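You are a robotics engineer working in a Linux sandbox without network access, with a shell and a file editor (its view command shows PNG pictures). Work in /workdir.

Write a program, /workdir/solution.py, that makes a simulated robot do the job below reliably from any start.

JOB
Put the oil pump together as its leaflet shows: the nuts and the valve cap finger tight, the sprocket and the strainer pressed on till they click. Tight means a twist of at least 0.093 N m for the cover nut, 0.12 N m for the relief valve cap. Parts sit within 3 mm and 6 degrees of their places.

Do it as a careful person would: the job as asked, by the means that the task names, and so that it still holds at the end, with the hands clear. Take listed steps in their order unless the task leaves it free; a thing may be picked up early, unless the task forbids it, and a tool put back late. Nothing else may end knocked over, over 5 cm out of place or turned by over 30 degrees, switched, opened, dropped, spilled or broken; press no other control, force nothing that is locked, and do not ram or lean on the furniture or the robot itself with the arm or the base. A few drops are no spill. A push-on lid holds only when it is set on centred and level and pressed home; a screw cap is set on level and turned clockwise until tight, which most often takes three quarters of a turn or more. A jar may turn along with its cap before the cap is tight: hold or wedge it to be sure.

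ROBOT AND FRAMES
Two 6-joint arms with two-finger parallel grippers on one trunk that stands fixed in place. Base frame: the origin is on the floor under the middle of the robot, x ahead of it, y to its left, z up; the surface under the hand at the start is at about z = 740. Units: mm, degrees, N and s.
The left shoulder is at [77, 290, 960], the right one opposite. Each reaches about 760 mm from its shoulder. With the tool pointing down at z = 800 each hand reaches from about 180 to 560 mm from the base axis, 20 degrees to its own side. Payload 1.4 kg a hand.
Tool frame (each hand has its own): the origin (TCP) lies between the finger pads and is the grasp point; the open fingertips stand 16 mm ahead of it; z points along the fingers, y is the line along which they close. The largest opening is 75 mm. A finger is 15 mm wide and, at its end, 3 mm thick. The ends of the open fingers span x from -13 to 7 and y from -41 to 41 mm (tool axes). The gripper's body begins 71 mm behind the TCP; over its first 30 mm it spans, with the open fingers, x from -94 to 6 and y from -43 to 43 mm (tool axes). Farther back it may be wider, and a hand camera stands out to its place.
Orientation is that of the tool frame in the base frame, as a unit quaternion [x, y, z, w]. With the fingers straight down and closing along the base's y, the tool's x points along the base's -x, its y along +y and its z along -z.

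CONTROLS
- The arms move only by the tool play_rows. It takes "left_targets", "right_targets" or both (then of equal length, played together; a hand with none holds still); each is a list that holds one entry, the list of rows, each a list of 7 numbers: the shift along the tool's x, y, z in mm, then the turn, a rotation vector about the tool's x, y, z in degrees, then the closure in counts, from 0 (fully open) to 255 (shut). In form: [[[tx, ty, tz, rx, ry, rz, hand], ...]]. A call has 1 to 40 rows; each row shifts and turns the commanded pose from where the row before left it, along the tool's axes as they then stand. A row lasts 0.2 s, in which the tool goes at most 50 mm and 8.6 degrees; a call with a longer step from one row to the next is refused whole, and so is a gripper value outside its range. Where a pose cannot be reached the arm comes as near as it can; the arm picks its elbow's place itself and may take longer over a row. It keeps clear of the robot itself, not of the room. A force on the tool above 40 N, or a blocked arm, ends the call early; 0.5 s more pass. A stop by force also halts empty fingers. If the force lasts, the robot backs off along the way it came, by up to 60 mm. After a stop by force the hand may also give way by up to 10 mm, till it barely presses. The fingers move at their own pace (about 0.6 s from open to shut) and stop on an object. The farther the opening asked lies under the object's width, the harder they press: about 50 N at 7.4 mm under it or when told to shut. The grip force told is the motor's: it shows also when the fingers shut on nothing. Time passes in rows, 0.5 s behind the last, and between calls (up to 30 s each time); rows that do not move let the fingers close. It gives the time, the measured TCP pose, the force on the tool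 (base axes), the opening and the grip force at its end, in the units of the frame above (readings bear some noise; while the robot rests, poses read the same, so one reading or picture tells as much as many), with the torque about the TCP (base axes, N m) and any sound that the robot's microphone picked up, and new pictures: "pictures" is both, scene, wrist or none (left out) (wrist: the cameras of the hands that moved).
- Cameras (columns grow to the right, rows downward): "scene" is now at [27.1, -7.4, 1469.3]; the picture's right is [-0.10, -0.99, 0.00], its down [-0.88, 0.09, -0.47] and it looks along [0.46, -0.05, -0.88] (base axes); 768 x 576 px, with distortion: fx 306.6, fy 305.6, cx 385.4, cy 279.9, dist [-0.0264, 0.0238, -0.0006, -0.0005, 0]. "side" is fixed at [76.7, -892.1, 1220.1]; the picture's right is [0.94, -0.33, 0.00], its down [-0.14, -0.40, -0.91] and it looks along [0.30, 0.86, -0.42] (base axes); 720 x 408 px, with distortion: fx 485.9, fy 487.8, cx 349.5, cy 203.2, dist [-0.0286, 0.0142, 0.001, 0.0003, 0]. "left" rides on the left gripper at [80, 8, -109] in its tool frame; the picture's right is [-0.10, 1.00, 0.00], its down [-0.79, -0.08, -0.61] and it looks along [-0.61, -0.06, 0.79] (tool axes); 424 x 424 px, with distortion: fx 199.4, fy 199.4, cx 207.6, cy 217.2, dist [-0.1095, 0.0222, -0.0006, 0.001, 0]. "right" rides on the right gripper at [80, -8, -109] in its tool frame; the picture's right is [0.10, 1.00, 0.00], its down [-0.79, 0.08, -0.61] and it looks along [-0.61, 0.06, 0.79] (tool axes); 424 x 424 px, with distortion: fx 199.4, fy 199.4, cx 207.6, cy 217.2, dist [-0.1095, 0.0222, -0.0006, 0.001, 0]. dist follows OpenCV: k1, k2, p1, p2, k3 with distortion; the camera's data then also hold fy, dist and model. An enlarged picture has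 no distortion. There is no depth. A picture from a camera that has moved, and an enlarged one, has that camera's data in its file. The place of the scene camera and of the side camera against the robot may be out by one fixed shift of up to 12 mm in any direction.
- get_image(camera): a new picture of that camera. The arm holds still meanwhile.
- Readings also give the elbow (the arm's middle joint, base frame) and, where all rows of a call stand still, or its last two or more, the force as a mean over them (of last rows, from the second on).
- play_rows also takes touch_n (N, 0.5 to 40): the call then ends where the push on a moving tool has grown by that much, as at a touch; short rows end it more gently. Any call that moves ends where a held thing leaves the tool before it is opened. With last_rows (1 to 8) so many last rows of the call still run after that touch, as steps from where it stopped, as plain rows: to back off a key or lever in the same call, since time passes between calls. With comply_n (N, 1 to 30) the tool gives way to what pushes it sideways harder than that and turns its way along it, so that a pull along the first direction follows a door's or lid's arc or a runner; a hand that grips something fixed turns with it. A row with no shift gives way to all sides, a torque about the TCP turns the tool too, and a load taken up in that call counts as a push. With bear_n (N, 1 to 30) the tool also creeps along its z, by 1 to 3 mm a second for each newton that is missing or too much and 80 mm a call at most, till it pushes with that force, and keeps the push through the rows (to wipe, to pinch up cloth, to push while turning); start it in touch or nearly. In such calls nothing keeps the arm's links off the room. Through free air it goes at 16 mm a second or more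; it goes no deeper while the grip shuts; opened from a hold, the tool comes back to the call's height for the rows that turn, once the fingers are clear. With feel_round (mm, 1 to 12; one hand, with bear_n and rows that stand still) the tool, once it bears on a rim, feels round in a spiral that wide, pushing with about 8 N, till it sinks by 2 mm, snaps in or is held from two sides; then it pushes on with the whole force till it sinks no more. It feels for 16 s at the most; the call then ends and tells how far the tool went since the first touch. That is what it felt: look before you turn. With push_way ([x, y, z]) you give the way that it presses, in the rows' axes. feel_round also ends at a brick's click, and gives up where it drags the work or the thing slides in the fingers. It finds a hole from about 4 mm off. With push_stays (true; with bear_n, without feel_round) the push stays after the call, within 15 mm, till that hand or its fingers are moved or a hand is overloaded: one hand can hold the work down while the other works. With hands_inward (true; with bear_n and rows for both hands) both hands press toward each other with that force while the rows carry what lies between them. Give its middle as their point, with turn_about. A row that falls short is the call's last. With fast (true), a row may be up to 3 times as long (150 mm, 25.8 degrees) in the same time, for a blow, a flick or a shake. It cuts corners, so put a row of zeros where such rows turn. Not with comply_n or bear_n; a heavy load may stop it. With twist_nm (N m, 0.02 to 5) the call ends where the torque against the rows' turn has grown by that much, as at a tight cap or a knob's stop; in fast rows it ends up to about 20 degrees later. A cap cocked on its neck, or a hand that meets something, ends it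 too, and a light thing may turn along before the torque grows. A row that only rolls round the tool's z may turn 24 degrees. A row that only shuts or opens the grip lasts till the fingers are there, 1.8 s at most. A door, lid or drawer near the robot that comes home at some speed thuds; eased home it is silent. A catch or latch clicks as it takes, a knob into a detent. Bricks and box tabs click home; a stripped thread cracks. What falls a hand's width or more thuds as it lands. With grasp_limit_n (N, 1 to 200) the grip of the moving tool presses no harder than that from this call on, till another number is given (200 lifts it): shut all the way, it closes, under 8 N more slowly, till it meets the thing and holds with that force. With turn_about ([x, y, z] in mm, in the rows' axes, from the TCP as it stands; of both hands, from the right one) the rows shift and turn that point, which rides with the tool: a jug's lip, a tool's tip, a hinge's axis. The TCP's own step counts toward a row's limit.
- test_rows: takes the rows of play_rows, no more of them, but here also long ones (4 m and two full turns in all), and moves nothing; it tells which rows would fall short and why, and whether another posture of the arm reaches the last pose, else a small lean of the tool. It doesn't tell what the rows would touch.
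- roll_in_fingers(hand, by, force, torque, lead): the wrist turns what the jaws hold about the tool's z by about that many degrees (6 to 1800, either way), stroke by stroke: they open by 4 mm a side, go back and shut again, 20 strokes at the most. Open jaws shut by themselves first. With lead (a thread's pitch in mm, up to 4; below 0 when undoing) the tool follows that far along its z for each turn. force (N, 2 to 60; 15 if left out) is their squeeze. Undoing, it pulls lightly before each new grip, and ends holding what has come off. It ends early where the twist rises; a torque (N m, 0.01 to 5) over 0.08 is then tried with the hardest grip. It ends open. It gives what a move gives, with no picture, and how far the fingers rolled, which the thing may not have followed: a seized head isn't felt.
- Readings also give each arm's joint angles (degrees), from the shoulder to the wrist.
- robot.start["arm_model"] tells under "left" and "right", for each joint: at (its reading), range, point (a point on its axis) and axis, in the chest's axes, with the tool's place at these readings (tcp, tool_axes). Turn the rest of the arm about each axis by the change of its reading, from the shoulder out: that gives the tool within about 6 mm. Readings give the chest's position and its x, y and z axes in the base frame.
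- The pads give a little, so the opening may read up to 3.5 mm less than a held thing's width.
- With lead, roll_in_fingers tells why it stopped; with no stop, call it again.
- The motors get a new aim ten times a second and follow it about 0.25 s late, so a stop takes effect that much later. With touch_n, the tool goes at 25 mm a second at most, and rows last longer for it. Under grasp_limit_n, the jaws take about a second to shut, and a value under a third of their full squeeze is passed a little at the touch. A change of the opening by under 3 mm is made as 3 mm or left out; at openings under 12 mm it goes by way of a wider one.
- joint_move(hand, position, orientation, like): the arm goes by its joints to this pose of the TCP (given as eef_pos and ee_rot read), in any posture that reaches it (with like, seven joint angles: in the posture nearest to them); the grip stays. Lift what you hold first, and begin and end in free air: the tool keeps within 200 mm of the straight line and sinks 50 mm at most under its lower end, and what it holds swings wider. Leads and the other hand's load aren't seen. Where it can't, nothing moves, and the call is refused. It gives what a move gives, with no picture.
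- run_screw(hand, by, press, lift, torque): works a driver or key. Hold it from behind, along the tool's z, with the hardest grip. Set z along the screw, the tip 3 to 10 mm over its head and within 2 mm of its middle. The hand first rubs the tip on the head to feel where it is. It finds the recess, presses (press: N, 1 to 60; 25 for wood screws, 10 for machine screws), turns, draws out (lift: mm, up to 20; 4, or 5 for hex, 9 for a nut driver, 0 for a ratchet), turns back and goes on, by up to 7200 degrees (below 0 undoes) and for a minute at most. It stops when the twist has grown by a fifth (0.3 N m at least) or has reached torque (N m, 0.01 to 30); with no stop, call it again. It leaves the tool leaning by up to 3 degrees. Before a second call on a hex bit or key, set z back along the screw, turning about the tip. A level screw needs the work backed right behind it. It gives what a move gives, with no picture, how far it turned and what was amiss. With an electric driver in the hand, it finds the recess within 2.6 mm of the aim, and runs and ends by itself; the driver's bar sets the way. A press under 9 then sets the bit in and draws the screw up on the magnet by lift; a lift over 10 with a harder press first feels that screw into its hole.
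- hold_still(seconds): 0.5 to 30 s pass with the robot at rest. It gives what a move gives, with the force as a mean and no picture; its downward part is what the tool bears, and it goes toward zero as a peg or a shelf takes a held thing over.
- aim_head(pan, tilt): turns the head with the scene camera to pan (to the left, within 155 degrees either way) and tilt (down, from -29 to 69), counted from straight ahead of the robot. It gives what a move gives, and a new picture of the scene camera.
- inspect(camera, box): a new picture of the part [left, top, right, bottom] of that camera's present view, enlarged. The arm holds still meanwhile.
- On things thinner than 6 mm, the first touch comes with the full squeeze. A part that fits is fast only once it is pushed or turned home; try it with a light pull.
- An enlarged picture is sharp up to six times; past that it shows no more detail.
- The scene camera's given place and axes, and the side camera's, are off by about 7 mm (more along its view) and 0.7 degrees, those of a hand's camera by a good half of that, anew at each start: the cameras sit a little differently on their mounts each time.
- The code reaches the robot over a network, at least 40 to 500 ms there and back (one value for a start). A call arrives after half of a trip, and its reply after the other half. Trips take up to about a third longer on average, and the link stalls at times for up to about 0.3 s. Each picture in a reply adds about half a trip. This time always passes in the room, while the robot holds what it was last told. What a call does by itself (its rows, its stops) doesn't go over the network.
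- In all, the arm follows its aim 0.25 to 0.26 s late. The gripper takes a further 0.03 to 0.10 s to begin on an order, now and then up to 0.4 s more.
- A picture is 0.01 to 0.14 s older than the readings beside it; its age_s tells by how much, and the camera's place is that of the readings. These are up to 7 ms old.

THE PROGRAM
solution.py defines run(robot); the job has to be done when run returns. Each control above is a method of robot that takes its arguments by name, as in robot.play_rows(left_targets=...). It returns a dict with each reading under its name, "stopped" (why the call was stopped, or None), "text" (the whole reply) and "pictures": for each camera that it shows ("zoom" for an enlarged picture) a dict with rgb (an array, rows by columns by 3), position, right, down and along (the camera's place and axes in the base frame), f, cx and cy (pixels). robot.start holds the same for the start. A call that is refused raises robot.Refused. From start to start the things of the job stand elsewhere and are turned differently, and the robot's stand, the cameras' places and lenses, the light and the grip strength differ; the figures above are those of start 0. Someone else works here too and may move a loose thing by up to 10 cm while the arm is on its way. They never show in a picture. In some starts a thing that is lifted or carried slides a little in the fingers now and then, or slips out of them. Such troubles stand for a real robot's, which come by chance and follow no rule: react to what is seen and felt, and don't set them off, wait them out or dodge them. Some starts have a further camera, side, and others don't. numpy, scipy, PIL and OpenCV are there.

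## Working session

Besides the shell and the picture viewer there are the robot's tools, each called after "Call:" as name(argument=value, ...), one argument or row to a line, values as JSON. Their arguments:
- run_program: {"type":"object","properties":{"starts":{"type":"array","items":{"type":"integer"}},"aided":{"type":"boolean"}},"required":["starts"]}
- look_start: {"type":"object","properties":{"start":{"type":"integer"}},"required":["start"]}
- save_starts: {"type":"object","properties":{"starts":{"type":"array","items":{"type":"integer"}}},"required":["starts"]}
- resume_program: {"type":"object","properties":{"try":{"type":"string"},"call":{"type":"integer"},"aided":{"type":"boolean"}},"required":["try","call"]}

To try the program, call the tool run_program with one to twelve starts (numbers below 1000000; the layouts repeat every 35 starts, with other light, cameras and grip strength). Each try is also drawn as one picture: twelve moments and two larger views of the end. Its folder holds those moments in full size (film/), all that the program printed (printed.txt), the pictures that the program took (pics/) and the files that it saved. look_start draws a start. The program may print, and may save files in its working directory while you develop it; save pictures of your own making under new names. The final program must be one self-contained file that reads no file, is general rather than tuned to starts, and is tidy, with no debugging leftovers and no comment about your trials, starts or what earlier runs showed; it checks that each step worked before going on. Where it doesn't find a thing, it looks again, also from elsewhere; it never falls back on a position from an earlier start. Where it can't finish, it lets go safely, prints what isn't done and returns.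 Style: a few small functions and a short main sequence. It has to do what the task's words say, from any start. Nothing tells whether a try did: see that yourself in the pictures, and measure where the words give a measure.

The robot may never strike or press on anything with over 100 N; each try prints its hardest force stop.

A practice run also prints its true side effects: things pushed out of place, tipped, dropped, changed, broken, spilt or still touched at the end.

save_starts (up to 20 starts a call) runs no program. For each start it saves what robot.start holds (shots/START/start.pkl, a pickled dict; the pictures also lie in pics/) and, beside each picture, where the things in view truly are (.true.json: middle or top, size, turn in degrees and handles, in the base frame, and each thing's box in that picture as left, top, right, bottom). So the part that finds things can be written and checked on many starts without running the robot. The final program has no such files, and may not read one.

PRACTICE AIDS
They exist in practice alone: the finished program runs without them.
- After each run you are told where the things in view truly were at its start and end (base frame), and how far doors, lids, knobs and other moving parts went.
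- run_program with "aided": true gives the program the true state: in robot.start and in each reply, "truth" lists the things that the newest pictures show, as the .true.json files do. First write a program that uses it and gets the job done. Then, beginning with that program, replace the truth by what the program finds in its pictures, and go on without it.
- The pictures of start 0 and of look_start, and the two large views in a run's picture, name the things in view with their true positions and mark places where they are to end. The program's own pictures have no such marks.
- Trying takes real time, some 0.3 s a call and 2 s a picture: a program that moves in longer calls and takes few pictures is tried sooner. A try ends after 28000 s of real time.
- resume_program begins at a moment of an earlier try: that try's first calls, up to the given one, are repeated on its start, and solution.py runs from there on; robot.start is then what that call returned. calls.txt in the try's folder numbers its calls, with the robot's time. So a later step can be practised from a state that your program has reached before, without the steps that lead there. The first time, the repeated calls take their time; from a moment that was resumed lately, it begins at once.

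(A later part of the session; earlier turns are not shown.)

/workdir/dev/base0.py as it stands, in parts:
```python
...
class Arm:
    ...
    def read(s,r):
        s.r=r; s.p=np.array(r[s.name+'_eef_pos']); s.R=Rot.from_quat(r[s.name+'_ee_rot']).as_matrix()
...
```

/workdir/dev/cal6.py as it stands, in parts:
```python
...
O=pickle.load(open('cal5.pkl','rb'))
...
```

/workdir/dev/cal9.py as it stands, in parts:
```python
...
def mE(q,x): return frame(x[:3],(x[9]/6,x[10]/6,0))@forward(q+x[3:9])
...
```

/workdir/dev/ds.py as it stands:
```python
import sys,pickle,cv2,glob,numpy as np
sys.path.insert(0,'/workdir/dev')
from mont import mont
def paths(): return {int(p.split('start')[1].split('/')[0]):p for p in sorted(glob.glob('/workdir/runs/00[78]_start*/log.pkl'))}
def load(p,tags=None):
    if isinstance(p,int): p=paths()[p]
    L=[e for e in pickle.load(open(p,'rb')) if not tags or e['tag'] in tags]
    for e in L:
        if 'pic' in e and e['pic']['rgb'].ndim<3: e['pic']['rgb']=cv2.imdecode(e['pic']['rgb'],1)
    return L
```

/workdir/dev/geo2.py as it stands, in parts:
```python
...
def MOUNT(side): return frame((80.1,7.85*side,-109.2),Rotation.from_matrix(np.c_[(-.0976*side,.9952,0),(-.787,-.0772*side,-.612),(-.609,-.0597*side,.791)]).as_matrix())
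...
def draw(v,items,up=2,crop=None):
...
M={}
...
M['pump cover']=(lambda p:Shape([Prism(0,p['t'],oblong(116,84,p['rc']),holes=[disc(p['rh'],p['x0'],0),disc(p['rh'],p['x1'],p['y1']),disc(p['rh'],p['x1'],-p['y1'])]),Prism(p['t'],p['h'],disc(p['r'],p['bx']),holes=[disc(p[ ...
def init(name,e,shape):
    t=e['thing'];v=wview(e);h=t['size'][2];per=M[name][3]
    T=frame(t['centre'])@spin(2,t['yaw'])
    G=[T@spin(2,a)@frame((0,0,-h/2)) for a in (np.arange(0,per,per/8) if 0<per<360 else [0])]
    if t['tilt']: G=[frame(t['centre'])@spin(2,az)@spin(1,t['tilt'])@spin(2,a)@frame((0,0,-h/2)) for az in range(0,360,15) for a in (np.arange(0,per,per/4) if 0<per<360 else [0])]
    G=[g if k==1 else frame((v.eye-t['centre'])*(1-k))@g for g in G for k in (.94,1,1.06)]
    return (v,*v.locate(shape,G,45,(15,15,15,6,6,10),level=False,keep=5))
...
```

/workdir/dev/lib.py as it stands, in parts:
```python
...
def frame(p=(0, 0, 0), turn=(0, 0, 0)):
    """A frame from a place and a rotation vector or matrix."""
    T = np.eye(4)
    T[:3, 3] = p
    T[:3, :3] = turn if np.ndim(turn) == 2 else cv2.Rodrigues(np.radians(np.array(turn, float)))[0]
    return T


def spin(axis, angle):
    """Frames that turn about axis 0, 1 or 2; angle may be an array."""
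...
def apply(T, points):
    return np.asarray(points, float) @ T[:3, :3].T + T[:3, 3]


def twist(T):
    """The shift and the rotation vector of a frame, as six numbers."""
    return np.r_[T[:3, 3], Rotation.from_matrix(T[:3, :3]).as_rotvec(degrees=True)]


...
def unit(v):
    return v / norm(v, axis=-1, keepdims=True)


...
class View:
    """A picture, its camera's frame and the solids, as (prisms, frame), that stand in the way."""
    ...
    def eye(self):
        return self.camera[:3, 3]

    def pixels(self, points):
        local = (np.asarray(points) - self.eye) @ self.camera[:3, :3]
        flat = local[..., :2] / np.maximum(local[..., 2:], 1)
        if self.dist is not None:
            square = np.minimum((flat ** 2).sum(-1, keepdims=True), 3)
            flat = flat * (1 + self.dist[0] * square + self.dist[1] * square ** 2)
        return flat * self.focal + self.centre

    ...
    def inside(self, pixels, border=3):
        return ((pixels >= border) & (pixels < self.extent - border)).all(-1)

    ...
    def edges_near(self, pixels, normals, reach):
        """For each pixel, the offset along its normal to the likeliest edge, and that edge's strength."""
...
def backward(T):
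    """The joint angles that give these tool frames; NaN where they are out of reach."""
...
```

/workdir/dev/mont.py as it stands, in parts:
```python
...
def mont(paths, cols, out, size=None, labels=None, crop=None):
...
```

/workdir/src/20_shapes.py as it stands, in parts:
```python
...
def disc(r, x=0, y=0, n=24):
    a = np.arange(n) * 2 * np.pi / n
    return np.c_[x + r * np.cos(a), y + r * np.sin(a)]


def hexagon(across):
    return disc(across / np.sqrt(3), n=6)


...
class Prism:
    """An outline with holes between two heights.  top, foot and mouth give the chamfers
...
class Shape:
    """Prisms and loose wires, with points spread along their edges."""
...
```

```bash
cd /workdir/dev; export OPENBLAS_NUM_THREADS=1; cat > t.py <<'E'
from cal9 import *
def fit(s,h,m,show=False):
    side=1 if h=='left' else -1;D=O[s];obs=[o for o in D['obs'] if o['hand']==h and o['sc']>.48];F=frame((60,300*side,960))
    def res(z):
        B=D['B']@frame((*z[6:8],0),(0,0,z[8]))
        return np.r_[np.ravel([twist(frame((0,0,-45))@inv(B)@F@m(o['q'],z[9:])@frame(z[:3],z[3:6])@MOUNT(side)@o['X']@frame((0,0,45)))/[.7,.7,.7,.2,.2,.2] for o in obs]),z/np.r_[[3.5]*3,[.3]*3,[.3]*3,[10]*3,[2.5]*6,[3]*5]]
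    f=least_squares(res,np.zeros(23),max_nfev=15,loss='soft_l1')
    print(s,h,np.round(f.x,1))
    for o,r in zip(obs,f.fun[:6*len(obs)].reshape(-1,6)*[.7,.7,.7,.2,.2,.2]):
        Ry=spin(2,-o['q'][0])[:3,:3]@D['B'][:3,:3]
        print('  ',np.round(o['q']),np.round(o['cmd']-o['q'],1),'arm',np.round(Ry@r[:3],1),np.round(Ry@r[3:],2),'cam',np.round(o['X'][:3,:3]@r[:3],1),np.round(apply(o['X'],(0,0,45))[2]))
for s,h in [(26,'left'),(1,'left'),(2,'left'),(16,'left')]: fit(s,h,mA)
E
python3 t.py
```

```text
26 left [-1.3  1.3 -0.7  0.5  0.5  0.  -0.  -0.   0.1  9.   1.6 -5.5  1.   1.  -0.7  3.5  1.   0.9  0.   0.   0.   0.   0. ]
   [-66.  52.  56.  39.  -2. -11.] [ 0.5  0.1  1.  -1.3  0.4  0.1] arm [ 0.2 -0.1  1.2] [0.1  0.08 0.08] cam [-0.1  1.2 -0.3] 277.0
   [-71.  39.  70.  41. -12.   8.] [-0.1 -1.   1.2 -0.6 -0.   0.1] arm [ 0.9 -1.6  0.7] [ 0.11 -0.04  0.12] cam [-1.2  1.5  0.5] 344.0
   [-70.  62.  38.  50. -11.  15.] [ 0.6 -1.   2.4 -1.5  0.5  0.4] arm [-0.8  0.7 -0.8] [ 0.06 -0.06  0.36] cam [ 0.2 -1.2 -0.3] 265.0
   [-63.  22. 102.  15.   1.  17.] [ 0.2 -1.2  1.4 -0.7  0.3  0.3] arm [ 0.4  1.1 -0. ] [0.09 0.11 0.1 ] cam [ 1.1 -0.2  0.1] 371.0
   [-48.  45.  70.  35.  33.  24.] [0.3 0.1 0.1 0.2 0.3 0.4] arm [-1.1 -0.  -1.1] [-0.35  0.   -0.37] cam [-0.5 -1.3 -0.5] 337.0
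   [-60.  49.  62.  35.  10.  45.] [-0.2  0.4 -0.3 -0.1  0.   0.3] arm [-1.  -0.2 -1.6] [-0.04  0.13 -0.06] cam [-1.4 -1.3  0.1] 285.0
   [-49.  64.  32.  60.  31.  56.] [ 0.2  0.5 -0.1  0.   0.6  0.3] arm [ 8.5 -0.  11.8] [-0.55 -1.99 -0.42] cam [ 8.2 12.  -0.1] 318.0
1 left [ 4.1 -0.6 -3.6  0.   0.3 -0.  -0.  -0.  -0.   5.4 -2.3  1.8  0.8  0.6  0.2  2.5 -0.  -0.5  0.   0.   0.   0.   0. ]
   [ -63.   48.   60.   70.  -38. -102.] [-0.1  0.6 -0.5  0.2 -0.5 -0.3] arm [-1.   0.5  1.1] [ 0.23 -0.04  0.02] cam [0.9 1.3 0.2] 315.0
   [ -23.   29.   89.   43.   23. -101.] [-0.1 -0.3 -0.1  0.2  0.1 -0.2] arm [-0.1  0.2 -1.1] [-0.39  0.15  0.04] cam [ 0.3 -0.   1. ] 279.0
   [-21.  61.  39.  79.  27. -91.] [ 0.1  1.5 -3.2  1.9 -0.1  0.3] arm [6.7 0.  6.6] [-0.61 -1.45 -0.06] cam [-6.5  1.6 -6.6] 243.0
   [-40. -11. 137.  14.  -6.  15.] [ 0.  -0.   0.2 -0.4  0.   0.5] arm [0.3 0.1 0.4] [0.29 0.29 0.19] cam [0.3 0.4 0.1] 383.0
   [-14.  37.  79.  55.  36.  50.] [ 0.2  0.5 -0.6  0.6  0.4  0.5] arm [-1.2  0.5 -2.9] [-0.05  0.04  0.06] cam [-0.1 -3.1  0. ] 322.0
   [-40.  55.  45.  71.  -1.  64.] [-0.   0.2  0.2 -0.1 -0.4  0.1] arm [-0.2 -0.1 -1.4] [-0.19 -0.03 -0.18] cam [-0.4 -0.9  1. ] 240.0
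   [-50.  32.  98.  28. -20. 105.] [-0.1 -0.2  0.1 -0.4 -0.3  0.2] arm [ 1.1 -1.2  0.3] [-0.23  0.01 -0.07] cam [1.5 0.7 0.2] 230.0
2 left [-1.7  1.6  4.3  0.   0.1  0.  -0.  -0.  -0.   7.8 -2.1 -7.1  0.9  0.9 -2.7  6.2  0.3  0.8  0.   0.   0.   0.   0. ]
   [ -32.   57.   42.   72.  -12. -110.] [-0.1  0.  -0.6  0.5 -0.3 -0.2] arm [-0.9 -0.7 -0.3] [ 0.06 -0.05 -0.14] cam [ 1.  -0.4 -0.2] 219.0
   [-18.  45.  65.  54.  15. -80.] [ 0.  -0.3  0.1 -0.2  0.1  0.2] arm [ 0.2  0.  -0. ] [-0.1  -0.2   0.13] cam [-0.2  0.1  0.1] 236.0
   [-33.  32.  90.  33. -12. -61.] [-0.1 -0.5  0.2 -0.1 -0.4  0.3] arm [ 1.5 -2.  -0.2] [-0.16  0.28 -0.03] cam [-2.3 -1.  -0.4] 244.0
   [-24.  -6. 137.   7.   3.  19.] [ 0.3 -0.5 -0.   0.2  0.7  0.6] arm [1.4 1.8 0.2] [0.13 0.22 0.52] cam [ 2.2 -0.1  0.7] 369.0
   [-26.  58.  43.  68.   6.  46.] [-0.3  0.3 -1.3  0.4  0.2  0.3] arm [ 1.9 -1.4  5.5] [-0.21 -0.98 -0.1 ] cam [ 0.8  5.5 -2.1] 232.0
   [-3. 30. 93. 38. 37. 80.] [ 0.  -0.1 -0.6  0.3  0.2  0.4] arm [-0.9  0.1 -0.5] [-0.11  0.14 -0.05] cam [-1.  -0.3 -0.1] 320.0
   [-41.  42.  79.  41. -24. 111.] [-0.2  0.4 -0.6  0.3 -0.3 -0. ] arm [-1.   0.7  0. ] [-0.13  0.1  -0.01] cam [-1.2 -0.2 -0.1] 214.0
16 left [  0.2  -1.9   3.7   0.   -0.1  -0.    0.1   0.1  -0.6 -21.8  11.9  -4.2  -1.1   0.8  -2.2  -4.1   0.    1.5   0.    0.    0.    0.    0. ]
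   [ -33.   57.   48.   51.   25. -105.] [-0.1 -0.   0.6 -0.4  0.  -0.1] arm [ 0.3  0.9 -2.1] [-0.23  0.34 -0.07] cam [0.5 0.5 2.2] 271.0
   [-57.  64.  33.  62. -27. -82.] [-0.1  0.6 -0.8  0.5 -0.3  0.2] arm [-1.7  0.6  1.3] [-0.18  0.06  0.26] cam [ 1.3  1.7 -0.5] 287.0
   [-50.  55.  50.  49. -10.   8.] [ 0.1 -0.8  0.7 -0.4  0.2  0.4] arm [-1.  -0.1 -1.9] [-0.24  0.12  0.06] cam [-0.8 -2.  -0.2] 248.0
   [-39.  35.  86.  24.  12.  24.] [ 0.3  0.9 -1.7  1.   0.5  0.4] arm [ 0.  -0.6 -2.7] [-0.42  0.37 -0.17] cam [-1.  -2.4  0.8] 279.0
   [-55.  52.  57.  47. -19. 109.] [ 0.1 -0.2 -2.1  0.3  0.1  0.6] arm [ 3.3 -0.9  5. ] [-0.4  -0.83 -0.02] cam [ 4.7 -0.1 -3.9] 248.0
```

```bash
cd /workdir; export OPENBLAS_NUM_THREADS=1; grep -n -i -A22 "fric" runs/005_start0/solution.py | tail -45; tail -n 60 runs/005_start0/printed.txt | cut -c1-170
```

```text
(no output)
```

```bash
cd /workdir; export OPENBLAS_NUM_THREADS=1; tail -n 42 runs/005_start0/solution.py | cut -c1-220; python3 - <<'E'
import pickle
L=pickle.load(open('runs/005_start0/log.pkl','rb'));print(len(L),[ (x[0],len(x)) for x in L[:6]],set(x[0] for x in L))
E
```

```text
    return A.play(jrows(A,np.array([50*side,-5,98,84,0,0.])))
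def run(robot):
    L=Arm(robot,'left'); R=Arm(robot,'right')
    T={t['name']:t for t in robot.start['truth']}
    log('start',robot.start)
    park(L); park(R)
    r=log('scene',robot.aim_head(pan=0,tilt=60))
    pic=r['pictures']['scene']
    B=np.array(T['oil pump body']['centre'])
    def zoom(tag,cam,pic,P,w,h=None):
        u,v=proj(pic,P); h=h or w
        return log(tag,robot.inspect(camera=cam,box=[u-w/2,v-h/2,u+w/2,v+h/2]))
    zoom('scenebody','scene',pic,B,150,112)
    rng=np.random.default_rng(int(B[0]))
    for A,side in ((L,1),(R,-1)):
        n=0
        log('fing',robot.inspect(camera=A.name,box=[135,135,285,285]))
        for k in range(3000):
            yaw=rng.uniform(-150,150); Rm=Rz(yaw)@Ry(-rng.uniform(-20,45))@Rx(rng.uniform(-20,20)*(n%2))@DOWN
            p=B+[rng.uniform(-60,60),rng.uniform(-60,60),rng.uniform(95,130)]
            q=ik(side,p,Rm)
            cam=p+Rm@[80,0,-109]; ax=Rm@[-.61,0,.79]; d=B-cam
            if not okq(q) or (p+Rm@[-94,0,-100])[0]>620 or np.degrees(np.arccos(d@ax/np.linalg.norm(d)))>25 or d@(Rm@[-.79,0,-.61])>-10: continue
            if n==0: A.play(jrows(A,ik(side,[330,120*side,940],DOWN)))
            rows=jrows(A,q)
            if len(rows)>38: rows0,rows=rows[:20],rows[20:]; A.play(rows0)
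            r=A.play(rows+[[0]*7],pictures='wrist'); r['cmd']=(A.cp.copy(),A.cR.copy()); log('w',r)
            zoom('wz',A.name,r['pictures'][A.name],B,230)
            n+=1
            if n==14: break
        A.play(jrows(A,ik(side,[400,200*side,900],Rz(-20*side)@DOWN)))
        if side==1:
          for ax in range(3):
            for d in [1]*5+[-1]*10+[1]*5:
                r=A.play(A.rows(A.cp+np.eye(3)[ax]*d*1.5,A.cR)); r['cmd']=(A.cp.copy(),A.cR.copy()); log('fr',r)
        A.play(A.rows(A.cp,A.cR,g=170)*3); log('fing2',robot.inspect(camera=A.name,box=[160,160,260,260]))
        A.play(A.rows(A.cp,A.cR,g=255)*3); log('fing2',robot.inspect(camera=A.name,box=[160,160,260,260]))
        A.g=0
        r=A.play(jrows(A,ik(side,[400,100*side,1000],Rz(-90*side)@Ry(-30)@DOWN)))
        zoom('fingside','scene',pic,A.p+[0,0,40],160,120)
        park(A)
    pickle.dump(LOG,open('log.pkl','wb'))
127 [('start', 2), ('scene', 2), ('scenebody', 2), ('fing', 2), ('w', 2), ('wz', 2)] {'fing2', 'start', 'fing', 'scenebody', 'wz', 'fingside', 'w', 'fr', 'scene'}
```

```bash
cd /workdir/dev; export OPENBLAS_NUM_THREADS=1; cat > t.py <<'E'
from geo2 import *
np.set_printoptions(linewidth=200,suppress=True)
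L=pickle.load(open('../runs/005_start0/log.pkl','rb'));F=frame((60,300,960))
R=[r for t,r in L if t=='fr']
q0=None
for r in R[:60]:
    q=backward(inv(F)@frame(r['left_eef_pos'],Rotation.from_quat(r['left_ee_rot']).as_matrix()));c=backward(inv(F)@frame(*r['cmd']))
    if q0 is None:q0=c
    print(np.round(c-q0,2),np.round(c-q,2),r['left_force'])
print(R[0]['text'])
E
python3 t.py | awk 'NR<=20 || NR>40' | cut -c1-420
```

```text
[0. 0. 0. 0. 0. 0.] [ 0.2  -0.17 -0.25  0.18  0.09 -0.19] [-2.3, 0.5, -0.5]
[ 0.06  0.32 -0.5   0.17  0.    0.06] [ 0.2   0.17 -0.16 -0.03  0.11 -0.2 ] [-4.8, 1.2, -0.6]
[ 0.12  0.65 -1.    0.35  0.    0.12] [ 0.2   0.33 -0.49  0.26  0.13 -0.08] [-4.0, 0.9, -0.5]
[ 0.18  0.98 -1.51  0.53  0.    0.18] [ 0.19  0.38 -0.5   0.34  0.14  0.04] [-0.9, -0.2, -0.3]
[ 0.24  1.31 -2.01  0.71  0.    0.24] [ 0.23  0.59 -0.66  0.42  0.04  0.09] [-1.8, 0.4, -0.3]
[ 0.18  0.98 -1.51  0.53  0.    0.18] [ 0.15  0.22 -0.08  0.2   0.04  0.  ] [-0.7, 0.4, -0.5]
[ 0.12  0.65 -1.    0.35  0.    0.12] [ 0.02 -0.    0.25  0.1   0.04 -0.13] [2.5, -1.5, 0.9]
[ 0.06  0.32 -0.5   0.17  0.    0.06] [ 0.04 -0.29  0.15 -0.22  0.07 -0.13] [1.1, -1.7, 0.6]
[0. 0. 0. 0. 0. 0.] [ 0.01 -0.56  0.35 -0.36  0.05 -0.16] [1.6, -1.0, 0.9]
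[-0.06 -0.32  0.49 -0.17 -0.   -0.06] [-0.04 -0.31  0.04 -0.21  0.17 -0.21] [2.2, -1.7, 0.1]
[-0.12 -0.64  0.99 -0.34 -0.   -0.12] [-0.02 -0.26  0.08 -0.29  0.06 -0.18] [1.0, -0.3, 0.7]
[-0.19 -0.97  1.47 -0.51 -0.   -0.19] [-0.04 -0.45  0.11 -0.25  0.05 -0.33] [0.6, -0.9, 0.0]
[-0.25 -1.29  1.96 -0.67 -0.   -0.25] [-0.02 -0.38  0.08 -0.16  0.06 -0.3 ] [1.9, 0.1, -0.5]
[-0.32 -1.6   2.44 -0.84 -0.   -0.32] [-0.18 -0.4   0.12 -0.19  0.06 -0.46] [0.0, -1.0, -0.3]
[-0.38 -1.92  2.92 -1.   -0.   -0.38] [-0.1  -0.27 -0.18 -0.01  0.06 -0.38] [4.2, -0.9, 0.6]
[-0.32 -1.6   2.44 -0.84 -0.   -0.32] [-0.07  0.02 -0.59  0.09  0.06 -0.35] [-0.8, -0.2, 0.1]
[-0.25 -1.29  1.96 -0.67 -0.   -0.25] [ 0.04  0.2  -0.44 -0.    0.09 -0.11] [-2.2, 1.5, -1.6]
[-0.19 -0.97  1.47 -0.51 -0.   -0.19] [ 0.    0.47 -0.58  0.33  0.14 -0.15] [-0.8, 1.0, -0.6]
[-0.12 -0.64  0.99 -0.34 -0.   -0.12] [-0.07  0.31 -0.39  0.18  0.13 -0.11] [-3.6, 2.5, -0.7]
[-0.06 -0.32  0.49 -0.17 -0.   -0.06] [-0.01  0.33 -0.39  0.28  0.14 -0.04] [-0.9, 0.2, -0.6]
[-0.06 -0.39  0.25  0.14 -0.   -0.06] [ 0.32 -0.21 -0.32  0.18  0.07  0.15] [0.6, 0.6, -1.4]
[-0.06 -0.45 -0.    0.45 -0.   -0.06] [ 0.12 -0.24 -0.61  0.49  0.07  0.2 ] [0.1, 0.5, -0.3]
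[-0.06 -0.52 -0.25  0.77 -0.   -0.06] [ 0.09 -0.35 -0.64  0.4   0.05  0.05] [-1.0, 0.0, 0.1]
[-0.06 -0.58 -0.51  1.08 -0.   -0.06] [ 0.17 -0.31 -0.68  0.4   0.04  0.13] [-0.9, 0.7, -0.4]
[-0.06 -0.63 -0.76  1.4  -0.   -0.06] [ 0.11 -0.37 -0.6   0.39  0.05  0.08] [0.1, 0.7, -1.2]
[-0.06 -0.58 -0.51  1.08 -0.   -0.06] [ 0.1  -0.39 -0.28  0.08  0.05  0.06] [0.5, -0.3, -0.3]
[-0.06 -0.52 -0.25  0.77 -0.   -0.06] [ 0.08 -0.37  0.   -0.21  0.05  0.04] [0.6, 0.5, 0.5]
[-0.06 -0.45 -0.    0.45 -0.   -0.06] [ 0.04 -0.28  0.15 -0.22 -0.04 -0.  ] [1.1, -0.7, 0.2]
[-0.06 -0.39  0.25  0.14 -0.   -0.06] [ 0.08 -0.23  0.12 -0.36  0.06  0.04] [0.7, -0.5, 0.8]
[-0.06 -0.32  0.49 -0.17 -0.   -0.06] [ 0.06 -0.22  0.21 -0.21 -0.03  0.02] [3.5, -1.0, 0.7]
[-0.06 -0.26  0.74 -0.48 -0.   -0.06] [ 0.03 -0.11  0.08 -0.2  -0.03 -0.  ] [0.9, -0.3, 0.9]
[-0.06 -0.19  0.98 -0.79 -0.   -0.06] [ 0.06  0.02 -0.1  -0.15 -0.03  0.02] [0.6, 0.0, 0.1]
[-0.06 -0.12  1.22 -1.1  -0.   -0.06] [ 0.09  0.14 -0.14 -0.24  0.09  0.06] [1.0, 0.0, -0.1]
[-0.06 -0.04  1.46 -1.41 -0.   -0.06] [ 0.02  0.09  0.17 -0.37 -0.01 -0.01] [1.0, -0.2, 0.1]
[-0.06  0.03  1.69 -1.72 -0.   -0.06] [ 0.01  0.12  0.14 -0.38 -0.01 -0.02] [0.2, -0.7, -0.3]
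[-0.06 -0.04  1.46 -1.41 -0.   -0.06] [ 0.17  0.19 -0.15 -0.15 -0.01  0.14] [3.1, -0.9, 0.6]
[-0.06 -0.12  1.22 -1.1  -0.   -0.06] [ 0.04 -0.03 -0.3   0.1  -0.03  0.01] [0.9, 0.3, -0.3]
[-0.06 -0.19  0.98 -0.79 -0.   -0.06] [ 0.1  -0.04 -0.61  0.29  0.07  0.07] [-4.1, 1.2, -1.0]
[-0.06 -0.26  0.74 -0.48 -0.   -0.06] [ 0.04 -0.09 -0.36  0.11 -0.04 -0.  ] [-0.7, 0.8, 0.5]
[-0.06 -0.32  0.49 -0.17 -0.   -0.06] [-0.   -0.15 -0.37  0.29 -0.03 -0.04] [-1.0, -0.4, -1.0]
time_s: 71.9
left_eef_pos: [400.6, 199.4, 898.0]
left_ee_rot: [0.177, 0.984, 0.001, -0.002]
left_force: [-2.3, 0.5, -0.5]
left_wrist_torque: [-0.03, -0.05, 0.0]
left_grip_width: 74.9
left_grasp_force: 0.1
left_joint angles: [16.9, 30.1, 0.0, 85.1, 64.9, 90.1, -3.5]
left_elbow: [206.1, 256.1, 1188.1]
right_eef_pos: [197.2, -464.3, 1027.6]
right_ee_rot: [0.423, 0.906, -0.013, 0.023]
right_force: [-0.5, 0.1, 0.6]
right_wrist_torque: [-0.02, 0.03, -0.03]
right_grip_width: 74.9
right_grasp_force: 0.0
right_joint angles: [-50.0, -4.9, 0.0, 97.9, 83.9, 90.2, 0.1]
right_elbow: [58.1, -298.1, 1223.1]
left joints allow a turn about the tool's z of: [120.0, -120.0]
chest position: [-0.1, -0.1, 960.1]
chest axes: [[1.0, 0.0, 0.0], [0.0, 1.0, 0.0], [0.0, 0.0, 1.0]]
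head pan, tilt: [0.0, 60.1]
```

```bash
cd /workdir/dev; export OPENBLAS_NUM_THREADS=1; cat > cal10.py <<'E'
from cal9 import *
Mt={}
for s,D in O.items():
  for h,side in(('left',1),('right',-1)):
    obs=[o for o in D['obs'] if o['hand']==h and o['sc']>.48];F=frame((60,300*side,960))
    def res(z):
        B=D['B']@frame((*z[6:8],0),(0,0,z[8]))
        return np.r_[np.ravel([twist(frame((0,0,-45))@inv(B)@F@mE(o['q'],z[9:])@frame(z[:3])@MOUNT(side)@frame((0,0,0),z[3:6])@o['X']@frame((0,0,45)))/[.6,.6,.6,.15,.15,.15] for o in obs]),z/np.r_[[3.5]*3,[.3]*3,[.3]*3,10,5,3,[2.5]*6,[3]*2]]
    f=least_squares(res,np.zeros(20),max_nfev=25,loss='cauchy',f_scale=2)
    Mt[s,h]=frame(f.x[:3])@MOUNT(side)@frame((0,0,0),f.x[3:6]);print(s,h,np.round(f.x[:6],1),np.round(f.x[9:],1),np.round(norm(f.fun[:6*len(obs)].reshape(-1,6)[:,:3],axis=1)*.6,1))
pickle.dump(Mt,open('mounts.pkl','wb'))
F=pickle.load(open('fing.pkl','rb'));ims=[]
# back-project each picture onto the pad's plane and average
for sg in (1,-1):
    X,Z=np.meshgrid(np.arange(-40,20,.125),np.arange(-30,30,.125));acc=0
    for e in F:
        v=View(e['pic'],Mt[e['start'],e['hand']]);px=v.pixels(np.stack([X,X*0+sg*37.5,Z],-1)).astype(np.float32)
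        acc=acc+cv2.remap(np.log(v.rgb.astype(np.float32)+20),px,None,cv2.INTER_LINEAR,borderMode=cv2.BORDER_REPLICATE)
    im=cv2.normalize(acc,None,0,255,cv2.NORM_MINMAX).astype(np.uint8)
    for k in range(0,480,80): im[k,::4]=(255,0,0);im[::4,k]=(255,0,0)
    ims.append(im)
mont(ims,2,'v.png')
E
python3 cal10.py | cut -c1-200
```

```text
2 left [-1.9  1.3  4.6  0.2  0.   0. ] [ 8.6 -0.4 -6.2  0.7  0.7 -2.5  6.1  0.5  0.6  1.8 -0.3] [0.8 0.5 2.5 2.2 6.  0.8 1.9]
2 right [ 7.2 -3.1 -2.9 -0.3 -0.2 -0.1] [ 3.1  0.   2.6  0.4 -0.3  0.9  0.1  0.8 -2.  -3.8 -0.6] [1.3 0.6 0.5 0.5 0.9 0.4 1.2]
26 left [-0.5  2.5 -0.4  0.3 -0.2 -0.2] [10.7 -0.7 -1.3  1.  -0.7  0.1  3.2  1.7  0.6  9.6  0.7] [ 1.   2.2  1.1  0.7  0.6  0.6 17.6]
26 right [-3.1  2.1  5.  -0.1 -0.1 -0.1] [ 2.8  1.3 -0.3  0.3  0.6  1.3 -1.   1.  -0.2 -0.2 -6.2] [0.8 1.5 0.7 1.4 0.5 1.  0.6]
0 left [-2.4 -1.4  1.4 -0.1 -0.1 -0. ] [ 9.6 -0.4 -3.8 -0.2  1.  -0.9  3.5 -0.8  2.   2.4 -5.5] [1.6 2.3 0.6 1.8 1.  0.4 2. ]
0 right [ 2.8 -1.1 -0.5 -0.3  0.2  0.2] [-8.7  2.6  5.   0.2  0.6  0.6 -2.6  1.1 -0.8 -1.7 -4.5] [0.5 0.3 0.6 1.  0.7 0.5 0.8]
1 left [ 3.6 -0.2 -3.7  0.2 -0.1 -0.1] [ 8.4 -0.4  1.6  0.4 -0.1  0.6  2.4  0.4 -1.   4.5 -1.4] [ 2.3  0.5 11.8  0.2  0.7  0.4  0.7]
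1 right [ 2.6  0.5 -1.7 -0.   0.   0. ] [ 9.9  0.1  1.7  0.  -0.4  1.9  0.8  0.1  0.5 -3.2 -2.5] [0.2 0.6 0.6 0.6 0.6 0.6 0.5]
10 left [ 3.8  4.  -8.2  0.  -0.1 -0.2] [-2.2  2.1 -0.9 -0.2 -0.5 -0.1 -0.4 -0.1 -0.6  5.1  0. ] [0.7 0.6 0.4 2.2 0.1 0.1 0.6]
10 right [ 9.  -4.6 -0.6  0.  -0.4 -0.1] [ 0.9 -5.5  2.1 -0.6  0.1  0.9 -0.7 -2.   5.3 -2.7 -1.2] [0.5 0.6 0.7 1.4 1.2 1.7 1.1]
11 left [ 2.3  0.3 -5.3  0.  -0.1 -0.1] [-2.8  4.5  0.3 -0.   0.3  0.4 -1.2  0.9 -2.6  3.4 -3.2] [0.5 0.6 0.7 1.5 0.6 1.  1.2]
11 right [-0.7 -3.6  1.  -0.4  0.1  0.1] [ 6.7  5.1  0.7 -0.3  0.5  0.7  1.8  1.  -1.8 -1.2 -2.5] [0.8 2.5 0.4 1.1 0.5 1.7 1.3]
12 left [-0.2 -3.1 -3.6  0.3 -0.4 -0.2] [10.3 -5.9  0.6 -0.3 -0.   0.9  2.3 -3.1 -1.1  1.8 -3.2] [0.9 0.7 0.7 0.6 0.3 1.3 1.1]
12 right [-0.9  1.3 -2.9 -0.3  0.1  0. ] [-0.4  1.1  2.9  1.2  0.1  1.4 -2.3  2.1 -2.5 -1.7 -3.9] [2.6 0.2 0.7 0.7 0.6 0.8 0.5]
13 left [ 5.3 -2.2 -5.6 -0.1 -0.2 -0.1] [ 5.3 -5.6  0.7 -0.4  0.2  1.4  0.  -3.5 -1.2 -0.6 -3.5] [1.  0.3 0.9 0.1 2.3 0.6 0.7]
13 right [-7.2  3.1  1.4 -0.   0.1  0.1] [ 9.7 -2.1  2.   0.7  0.8  1.4  0.1  1.2  2.  -0.8 -5.4] [0.4 0.5 0.5 1.3 0.4 0.7 0.5]
16 left [ 0.4 -0.4  2.3 -0.2 -0.1 -0. ] [-30.4   1.2   0.5   0.1   0.5  -0.8  -5.5   0.7   1.8   3.3  -1.9] [0.6 1.2 0.7 0.8 8.2]
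16 right [-0.8  1.9 -0.2 -0.   0.3  0.2] [ 0.7 -2.8  1.4 -0.7  0.4  0.6 -0.2 -1.9  3.2 -2.2 -2.9] [0.4 0.6 0.3 1.8 0.8 0.4 0.4]
28 left [-0.8 -0.1 -0.5 -0.1  0.3  0.1] [-8.4  1.9 -0.4 -0.2 -0.1  1.3 -3.3 -0.2 -3.6  3.3 -5.8] [1.7 1.3 1.7 0.8 4.1 0.7 0.9]
28 right [ 2.7  3.7 -1.9  0.4 -0.3 -0.3] [-1.1  0.8  0.3 -0.8 -0.1  0.2 -0.1 -1.3  0.9 -1.1  0.7] [0.3 0.7 0.6 0.9 0.8 1.3 0.5]
31 left [ 5.1 -1.5 -2.5 -0.1 -0.1 -0. ] [-18.1   3.7   1.2   1.4   1.1  -0.1  -3.7   3.2  -1.4   1.2  -6.5] [0.6 0.3 0.5 0.2 0.9 0.5 0.7]
31 right [ 1.1  0.4 -4.4 -0.2 -0.1 -0.1] [15.7  3.1 -0.8  0.2  0.4  1.7  1.7  0.8 -0.5 -0.2 -6.8] [1.1 0.2 1.6 0.4 1.2 1.3 0.8]
6 left [-0.7 -2.8 -1.2 -0.1  0.4  0.3] [-2.6 -1.2  2.5  0.7  0.1  1.1 -1.8  1.3 -1.   2.  -1.7] [1.1 0.5 0.6 2.  0.9 1.2 0.4]
6 right [ 4.3  0.7  2.9 -0.3  0.2  0.1] [-9.3 -0.   1.8  0.1  0.2 -0.1 -2.2 -0.1 -2.9 -2.9 -1.3] [0.3 1.2 0.9 0.5 0.6 0.2 0.8]
8 left [-4.4 -0.7  1.  -0.5 -0.1 -0. ] [ 2.6  0.6  0.3  0.1  0.6  0.9 -0.6  0.6  1.5  1.  -4.3] [0.6 0.5 0.7 0.6 0.7 1.2 0.2]
8 right [ 8.2 -0.5 -5.8 -0.2 -0.2 -0.2] [-2.3  6.7  1.  -0.2  0.6  0.5 -1.3 -0.2 -6.2 -1.6 -5.9] [1.8 0.9 0.7 0.9 0.6 0.4 0.2]
9 left [-7.4 -0.1  6.2  0.3 -0.2 -0.1] [ 7.5 -4.8 -1.6 -0.6  0.2  0.9  1.1 -2.3  4.2  2.2 -4.8] [1.  0.4 0.4 0.5 0.4 0.3 0.2]
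9 right [-3.   0.8 -2.  -0.2 -0.1 -0.1] [ 9.   0.2 -0.9  0.3  0.4  1.   0.9  1.1  2.6 -0.9 -4.1] [0.4 1.2 0.7 0.5 0.9 0.5 0.4]
```

View /workdir/dev/v.png

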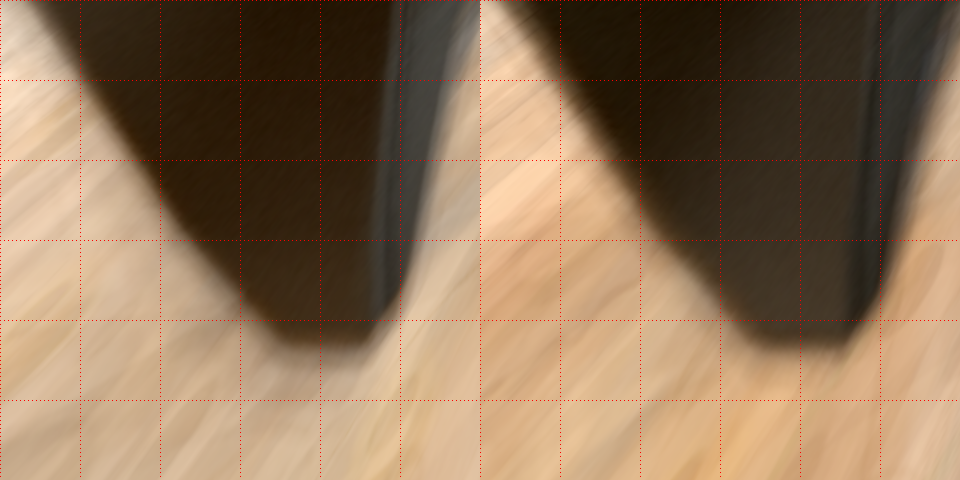

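```bash
cd /workdir/dev; export OPENBLAS_NUM_THREADS=1; cat > t.py <<'E'
from geo2 import *
import geo2
Mt=pickle.load(open('mounts.pkl','rb'));F=pickle.load(open('fing.pkl','rb'))
def make(p):
    W=[[(p['xa'],37.5,p['za']),(p['xb'],37.5,p['za']),(p['xc'],37.5,2),(p['xd'],37.5,-20)],[(p['xa']+.3,p['y0'],p['za']-.5),(8.5,p['y1'],-10)]]
    return Shape(wires=[np.array(w)*(1,s,1) for w in W for s in(1,-1)],step=1)
p=dict(xa=5.8,za=13,xb=-4.6,xc=-15,xd=-30,y0=40,y1=45)
V=[View(e['pic'],Mt[e['start'],e['hand']]) for e in F];Ts=[np.eye(4)]*len(V)
for it in range(8):
    s=make(p);R=[v.fit(s,T,(2,2,2,.3,.3,.3),reach=6 if it<2 else 3,prior=np.eye(4)) for v,T in zip(V,Ts)];Ts=[r[1] for r in R]
    keys=list(p);H=np.eye(len(keys));g=np.zeros(len(keys))
    alt=[(make({**p,k:p[k]+1e-4}).points-s.points)/1e-4 for k in keys]
    for v,T in zip(V,Ts):
        P=apply(T,s.points);px=v.pixels(P);al=v.pixels(P+.1*s.tangents)-px;n=unit(al[:,::-1]*(1,-1));off,st=v.edges_near(px,n,4)
        J=np.stack([((v.pixels(P+.01*d)-px)*n).sum(1)/.01 for d in alt],1);w=st/(1+off**2)*v.inside(px);H+=J.T*w@J;g+=J.T@(w*off)
    d=np.linalg.solve(H,g)
    for k,x in zip(keys,d):p[k]+=float(x)
tw=np.array([twist(T) for T in Ts]);print({k:round(x,2) for k,x in p.items()});print(np.round(tw.mean(0),2),np.round(tw.std(0),2),np.round([r[0] for r in R],2))
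print(np.round(tw[::2].mean(0),2),np.round(tw[1::2].mean(0),2))
mont([draw(v,[(s,T)],2) for v,T in list(zip(V,Ts))[:2]],2,'v.png',(700,700))
E
python3 t.py
```

```text
{'xa': 6.53, 'za': 13.33, 'xb': -4.33, 'xc': -15.12, 'xd': -29.43, 'y0': 39.87, 'y1': 42.62}
[-0.4  -0.06  1.27 -0.01  0.03 -0.03] [0.41 0.42 1.55 0.29 0.1  0.13] [0.89 0.89 0.81 0.93 0.92 0.83 0.9  0.89 0.93 0.86 0.88 0.92 0.94 0.91
 0.91 0.92 0.94 0.92 0.9  0.8  0.93 0.9  0.88 0.91 0.87 0.93 0.87 0.9 ]
[-0.56 -0.16  1.58  0.27  0.01  0.05] [-0.24  0.05  0.97 -0.28  0.04 -0.1 ]
```

```bash
cd /workdir/dev; export OPENBLAS_NUM_THREADS=1; cat > t.py <<'E'
from geo2 import *
P=pickle.load(open('parts.pkl','rb'));ims=[]
for e in P['pickup strainer'][:4]: ims.append(e['pic']['rgb'])
for e in P['relief spring'][:4]+P['relief spring'][8:12]:
    im=e['pic']['rgb'].astype(float);m=(im[...,0]>1.9*im[...,1])&(im[...,0]>1.9*im[...,2]);y,x=np.nonzero(m)
    ims.append(cv2.getRectSubPix(e['pic']['rgb'],(170,170),(float(np.median(x)),float(np.median(y)))))
mont(ims,4,'v.png',(400,400))
E
python3 t.py
```

```text
(no output)
```

View /workdir/dev/v.png

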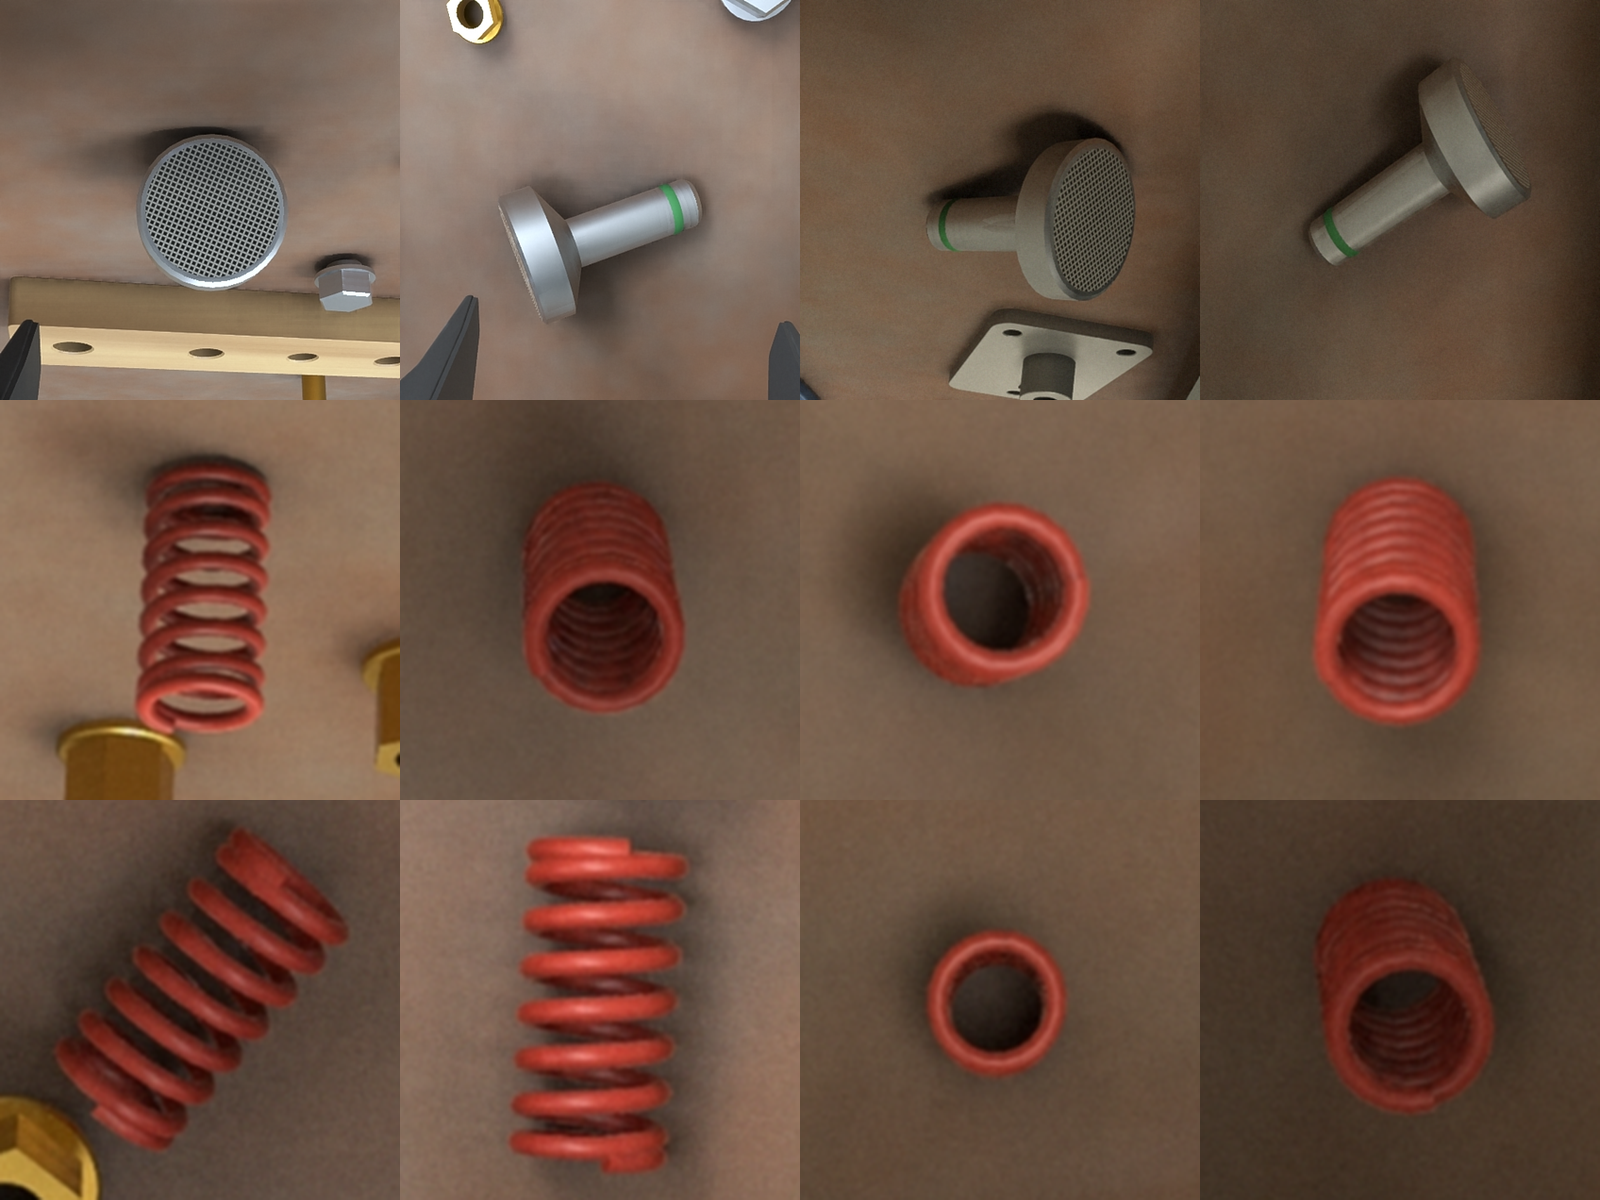

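```bash
cd /workdir/dev; export OPENBLAS_NUM_THREADS=1; python3 - <<'E'
s=open('geo2.py').read()
s=s.replace("def init(name","""M['pickup strainer']=(lambda p:Shape([Prism(0,p['z0'],disc(p['r']),foot=p['c']),Prism(p['z0'],p['z1'],disc(p['r']),foot=None),Prism(p['z1'],p['z2'],disc(p['r'])),Prism(p['z3'],p['h'],disc(24,n=36),top=p['c2'])]),dict(r=8.8,c=1.2,z0=7,z1=10,z2=50,z3=56,h=68,c2=2),[],0)
M['relief spring']=(lambda p:Shape([Prism(0,p['h'],disc(7),holes=[disc(p['ri'])])],step=1),dict(h=26,ri=4.9),[],0)
M['cover nut']=(lambda p:Shape([Prism(0,p['t'],disc(8),top=p['c']),Prism(p['t'],p['h'],hexagon(p['af']),holes=[disc(p['rb'])])],step=.8),dict(t=2,c=.5,h=12.4,af=12,rb=3.9),[],60)
M['relief plunger']=(lambda p:Shape([Prism(0,22,disc(p['r']),top=p['c'],foot=p['c2'])],step=.8),dict(r=8,c=.6,c2=.8),[],0)
M['relief valve cap']=(lambda p:Shape([Prism(0,p['z0'],disc(p['rs']),top=None),Prism(p['z0'],p['z1'],disc(13.5)),Prism(p['z1'],p['h'],hexagon(p['af']),top=p['c'])],step=1),dict(z0=6.5,rs=7.8,z1=8.5,h=19.3,af=22,c=1),[],60)
def init(name""")
open('geo2.py','w').write(s)
E
python3 geo2.py strainer,spring,nut,plunger,cap 4; python3 -c "
from PIL import Image
i=Image.open('v.png');i.resize((1200,1500)).save('v.png')"
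```

```text
pickup strainer 1.0227062702178955 [0.66 0.5  0.44 0.46 0.25 0.25]
{'r': (8.77, 0.04), 'c': (0.09, 0.23), 'z0': (6.36, 0.21), 'z1': (9.66, 0.2), 'z2': (50.04, 0.27), 'z3': (55.62, 0.25), 'h': (67.88, 0.27), 'c2': (1.58, 0.03)} [0.82 0.49 0.5  0.53]
relief spring 1.029308557510376 [0.57 0.75 0.68 0.74 0.53 0.68 0.62 0.45 0.38 0.36 0.71 0.66 0.74 0.7 ]
{'h': (26.27, 0.16), 'ri': (4.85, 0.02)} [0.57 0.74 0.63 0.74 0.51 0.67 0.62 0.44 0.82 0.68 0.72 0.71]
cover nut 2.7059366703033447 [0.66 0.67 0.7  0.67 0.6  0.64 0.71 0.68 0.67 0.71 0.65 0.7  0.6  0.62
 0.69 0.68 0.64 0.64 0.73 0.73]
{'t': (1.46, 0.03), 'c': (0.4, 0.01), 'h': (11.43, 0.04), 'af': (11.76, 0.02), 'rb': (3.82, 0.01)} [0.76 0.67 0.73 0.77 0.57 0.68 0.75 0.77 0.77 0.79 0.65 0.78 0.6  0.58
 0.76 0.69 0.6  0.74 0.81 0.79]
relief plunger 1.427588939666748 [0.72 0.64 0.59 0.72 0.75 0.75 0.78 0.77 0.72 0.58 0.76 0.7  0.47 0.64
 0.54 0.64 0.8  0.77]
{'r': (8.47, 0.02), 'c': (0.57, 0.01), 'c2': (0.02, 0.05)} [0.64 0.61 0.54 0.77 0.76 0.7  0.76 0.76 0.65 0.7  0.76 0.64 0.79 0.51
 0.7  0.82 0.75]
relief valve cap 3.3432371616363525 [0.7  0.86 0.76 0.67 0.78 0.74 0.81 0.78 0.49 0.22 0.4  0.35]
{'z0': (6.5, 3.16), 'rs': (8.22, 0.15), 'z1': (8.51, 0.05), 'h': (19.39, 0.06), 'af': (21.8, 0.02), 'c': (0.99, 0.01)} [0.69 0.86 0.77 0.69 0.76 0.73 0.79 0.78]
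```

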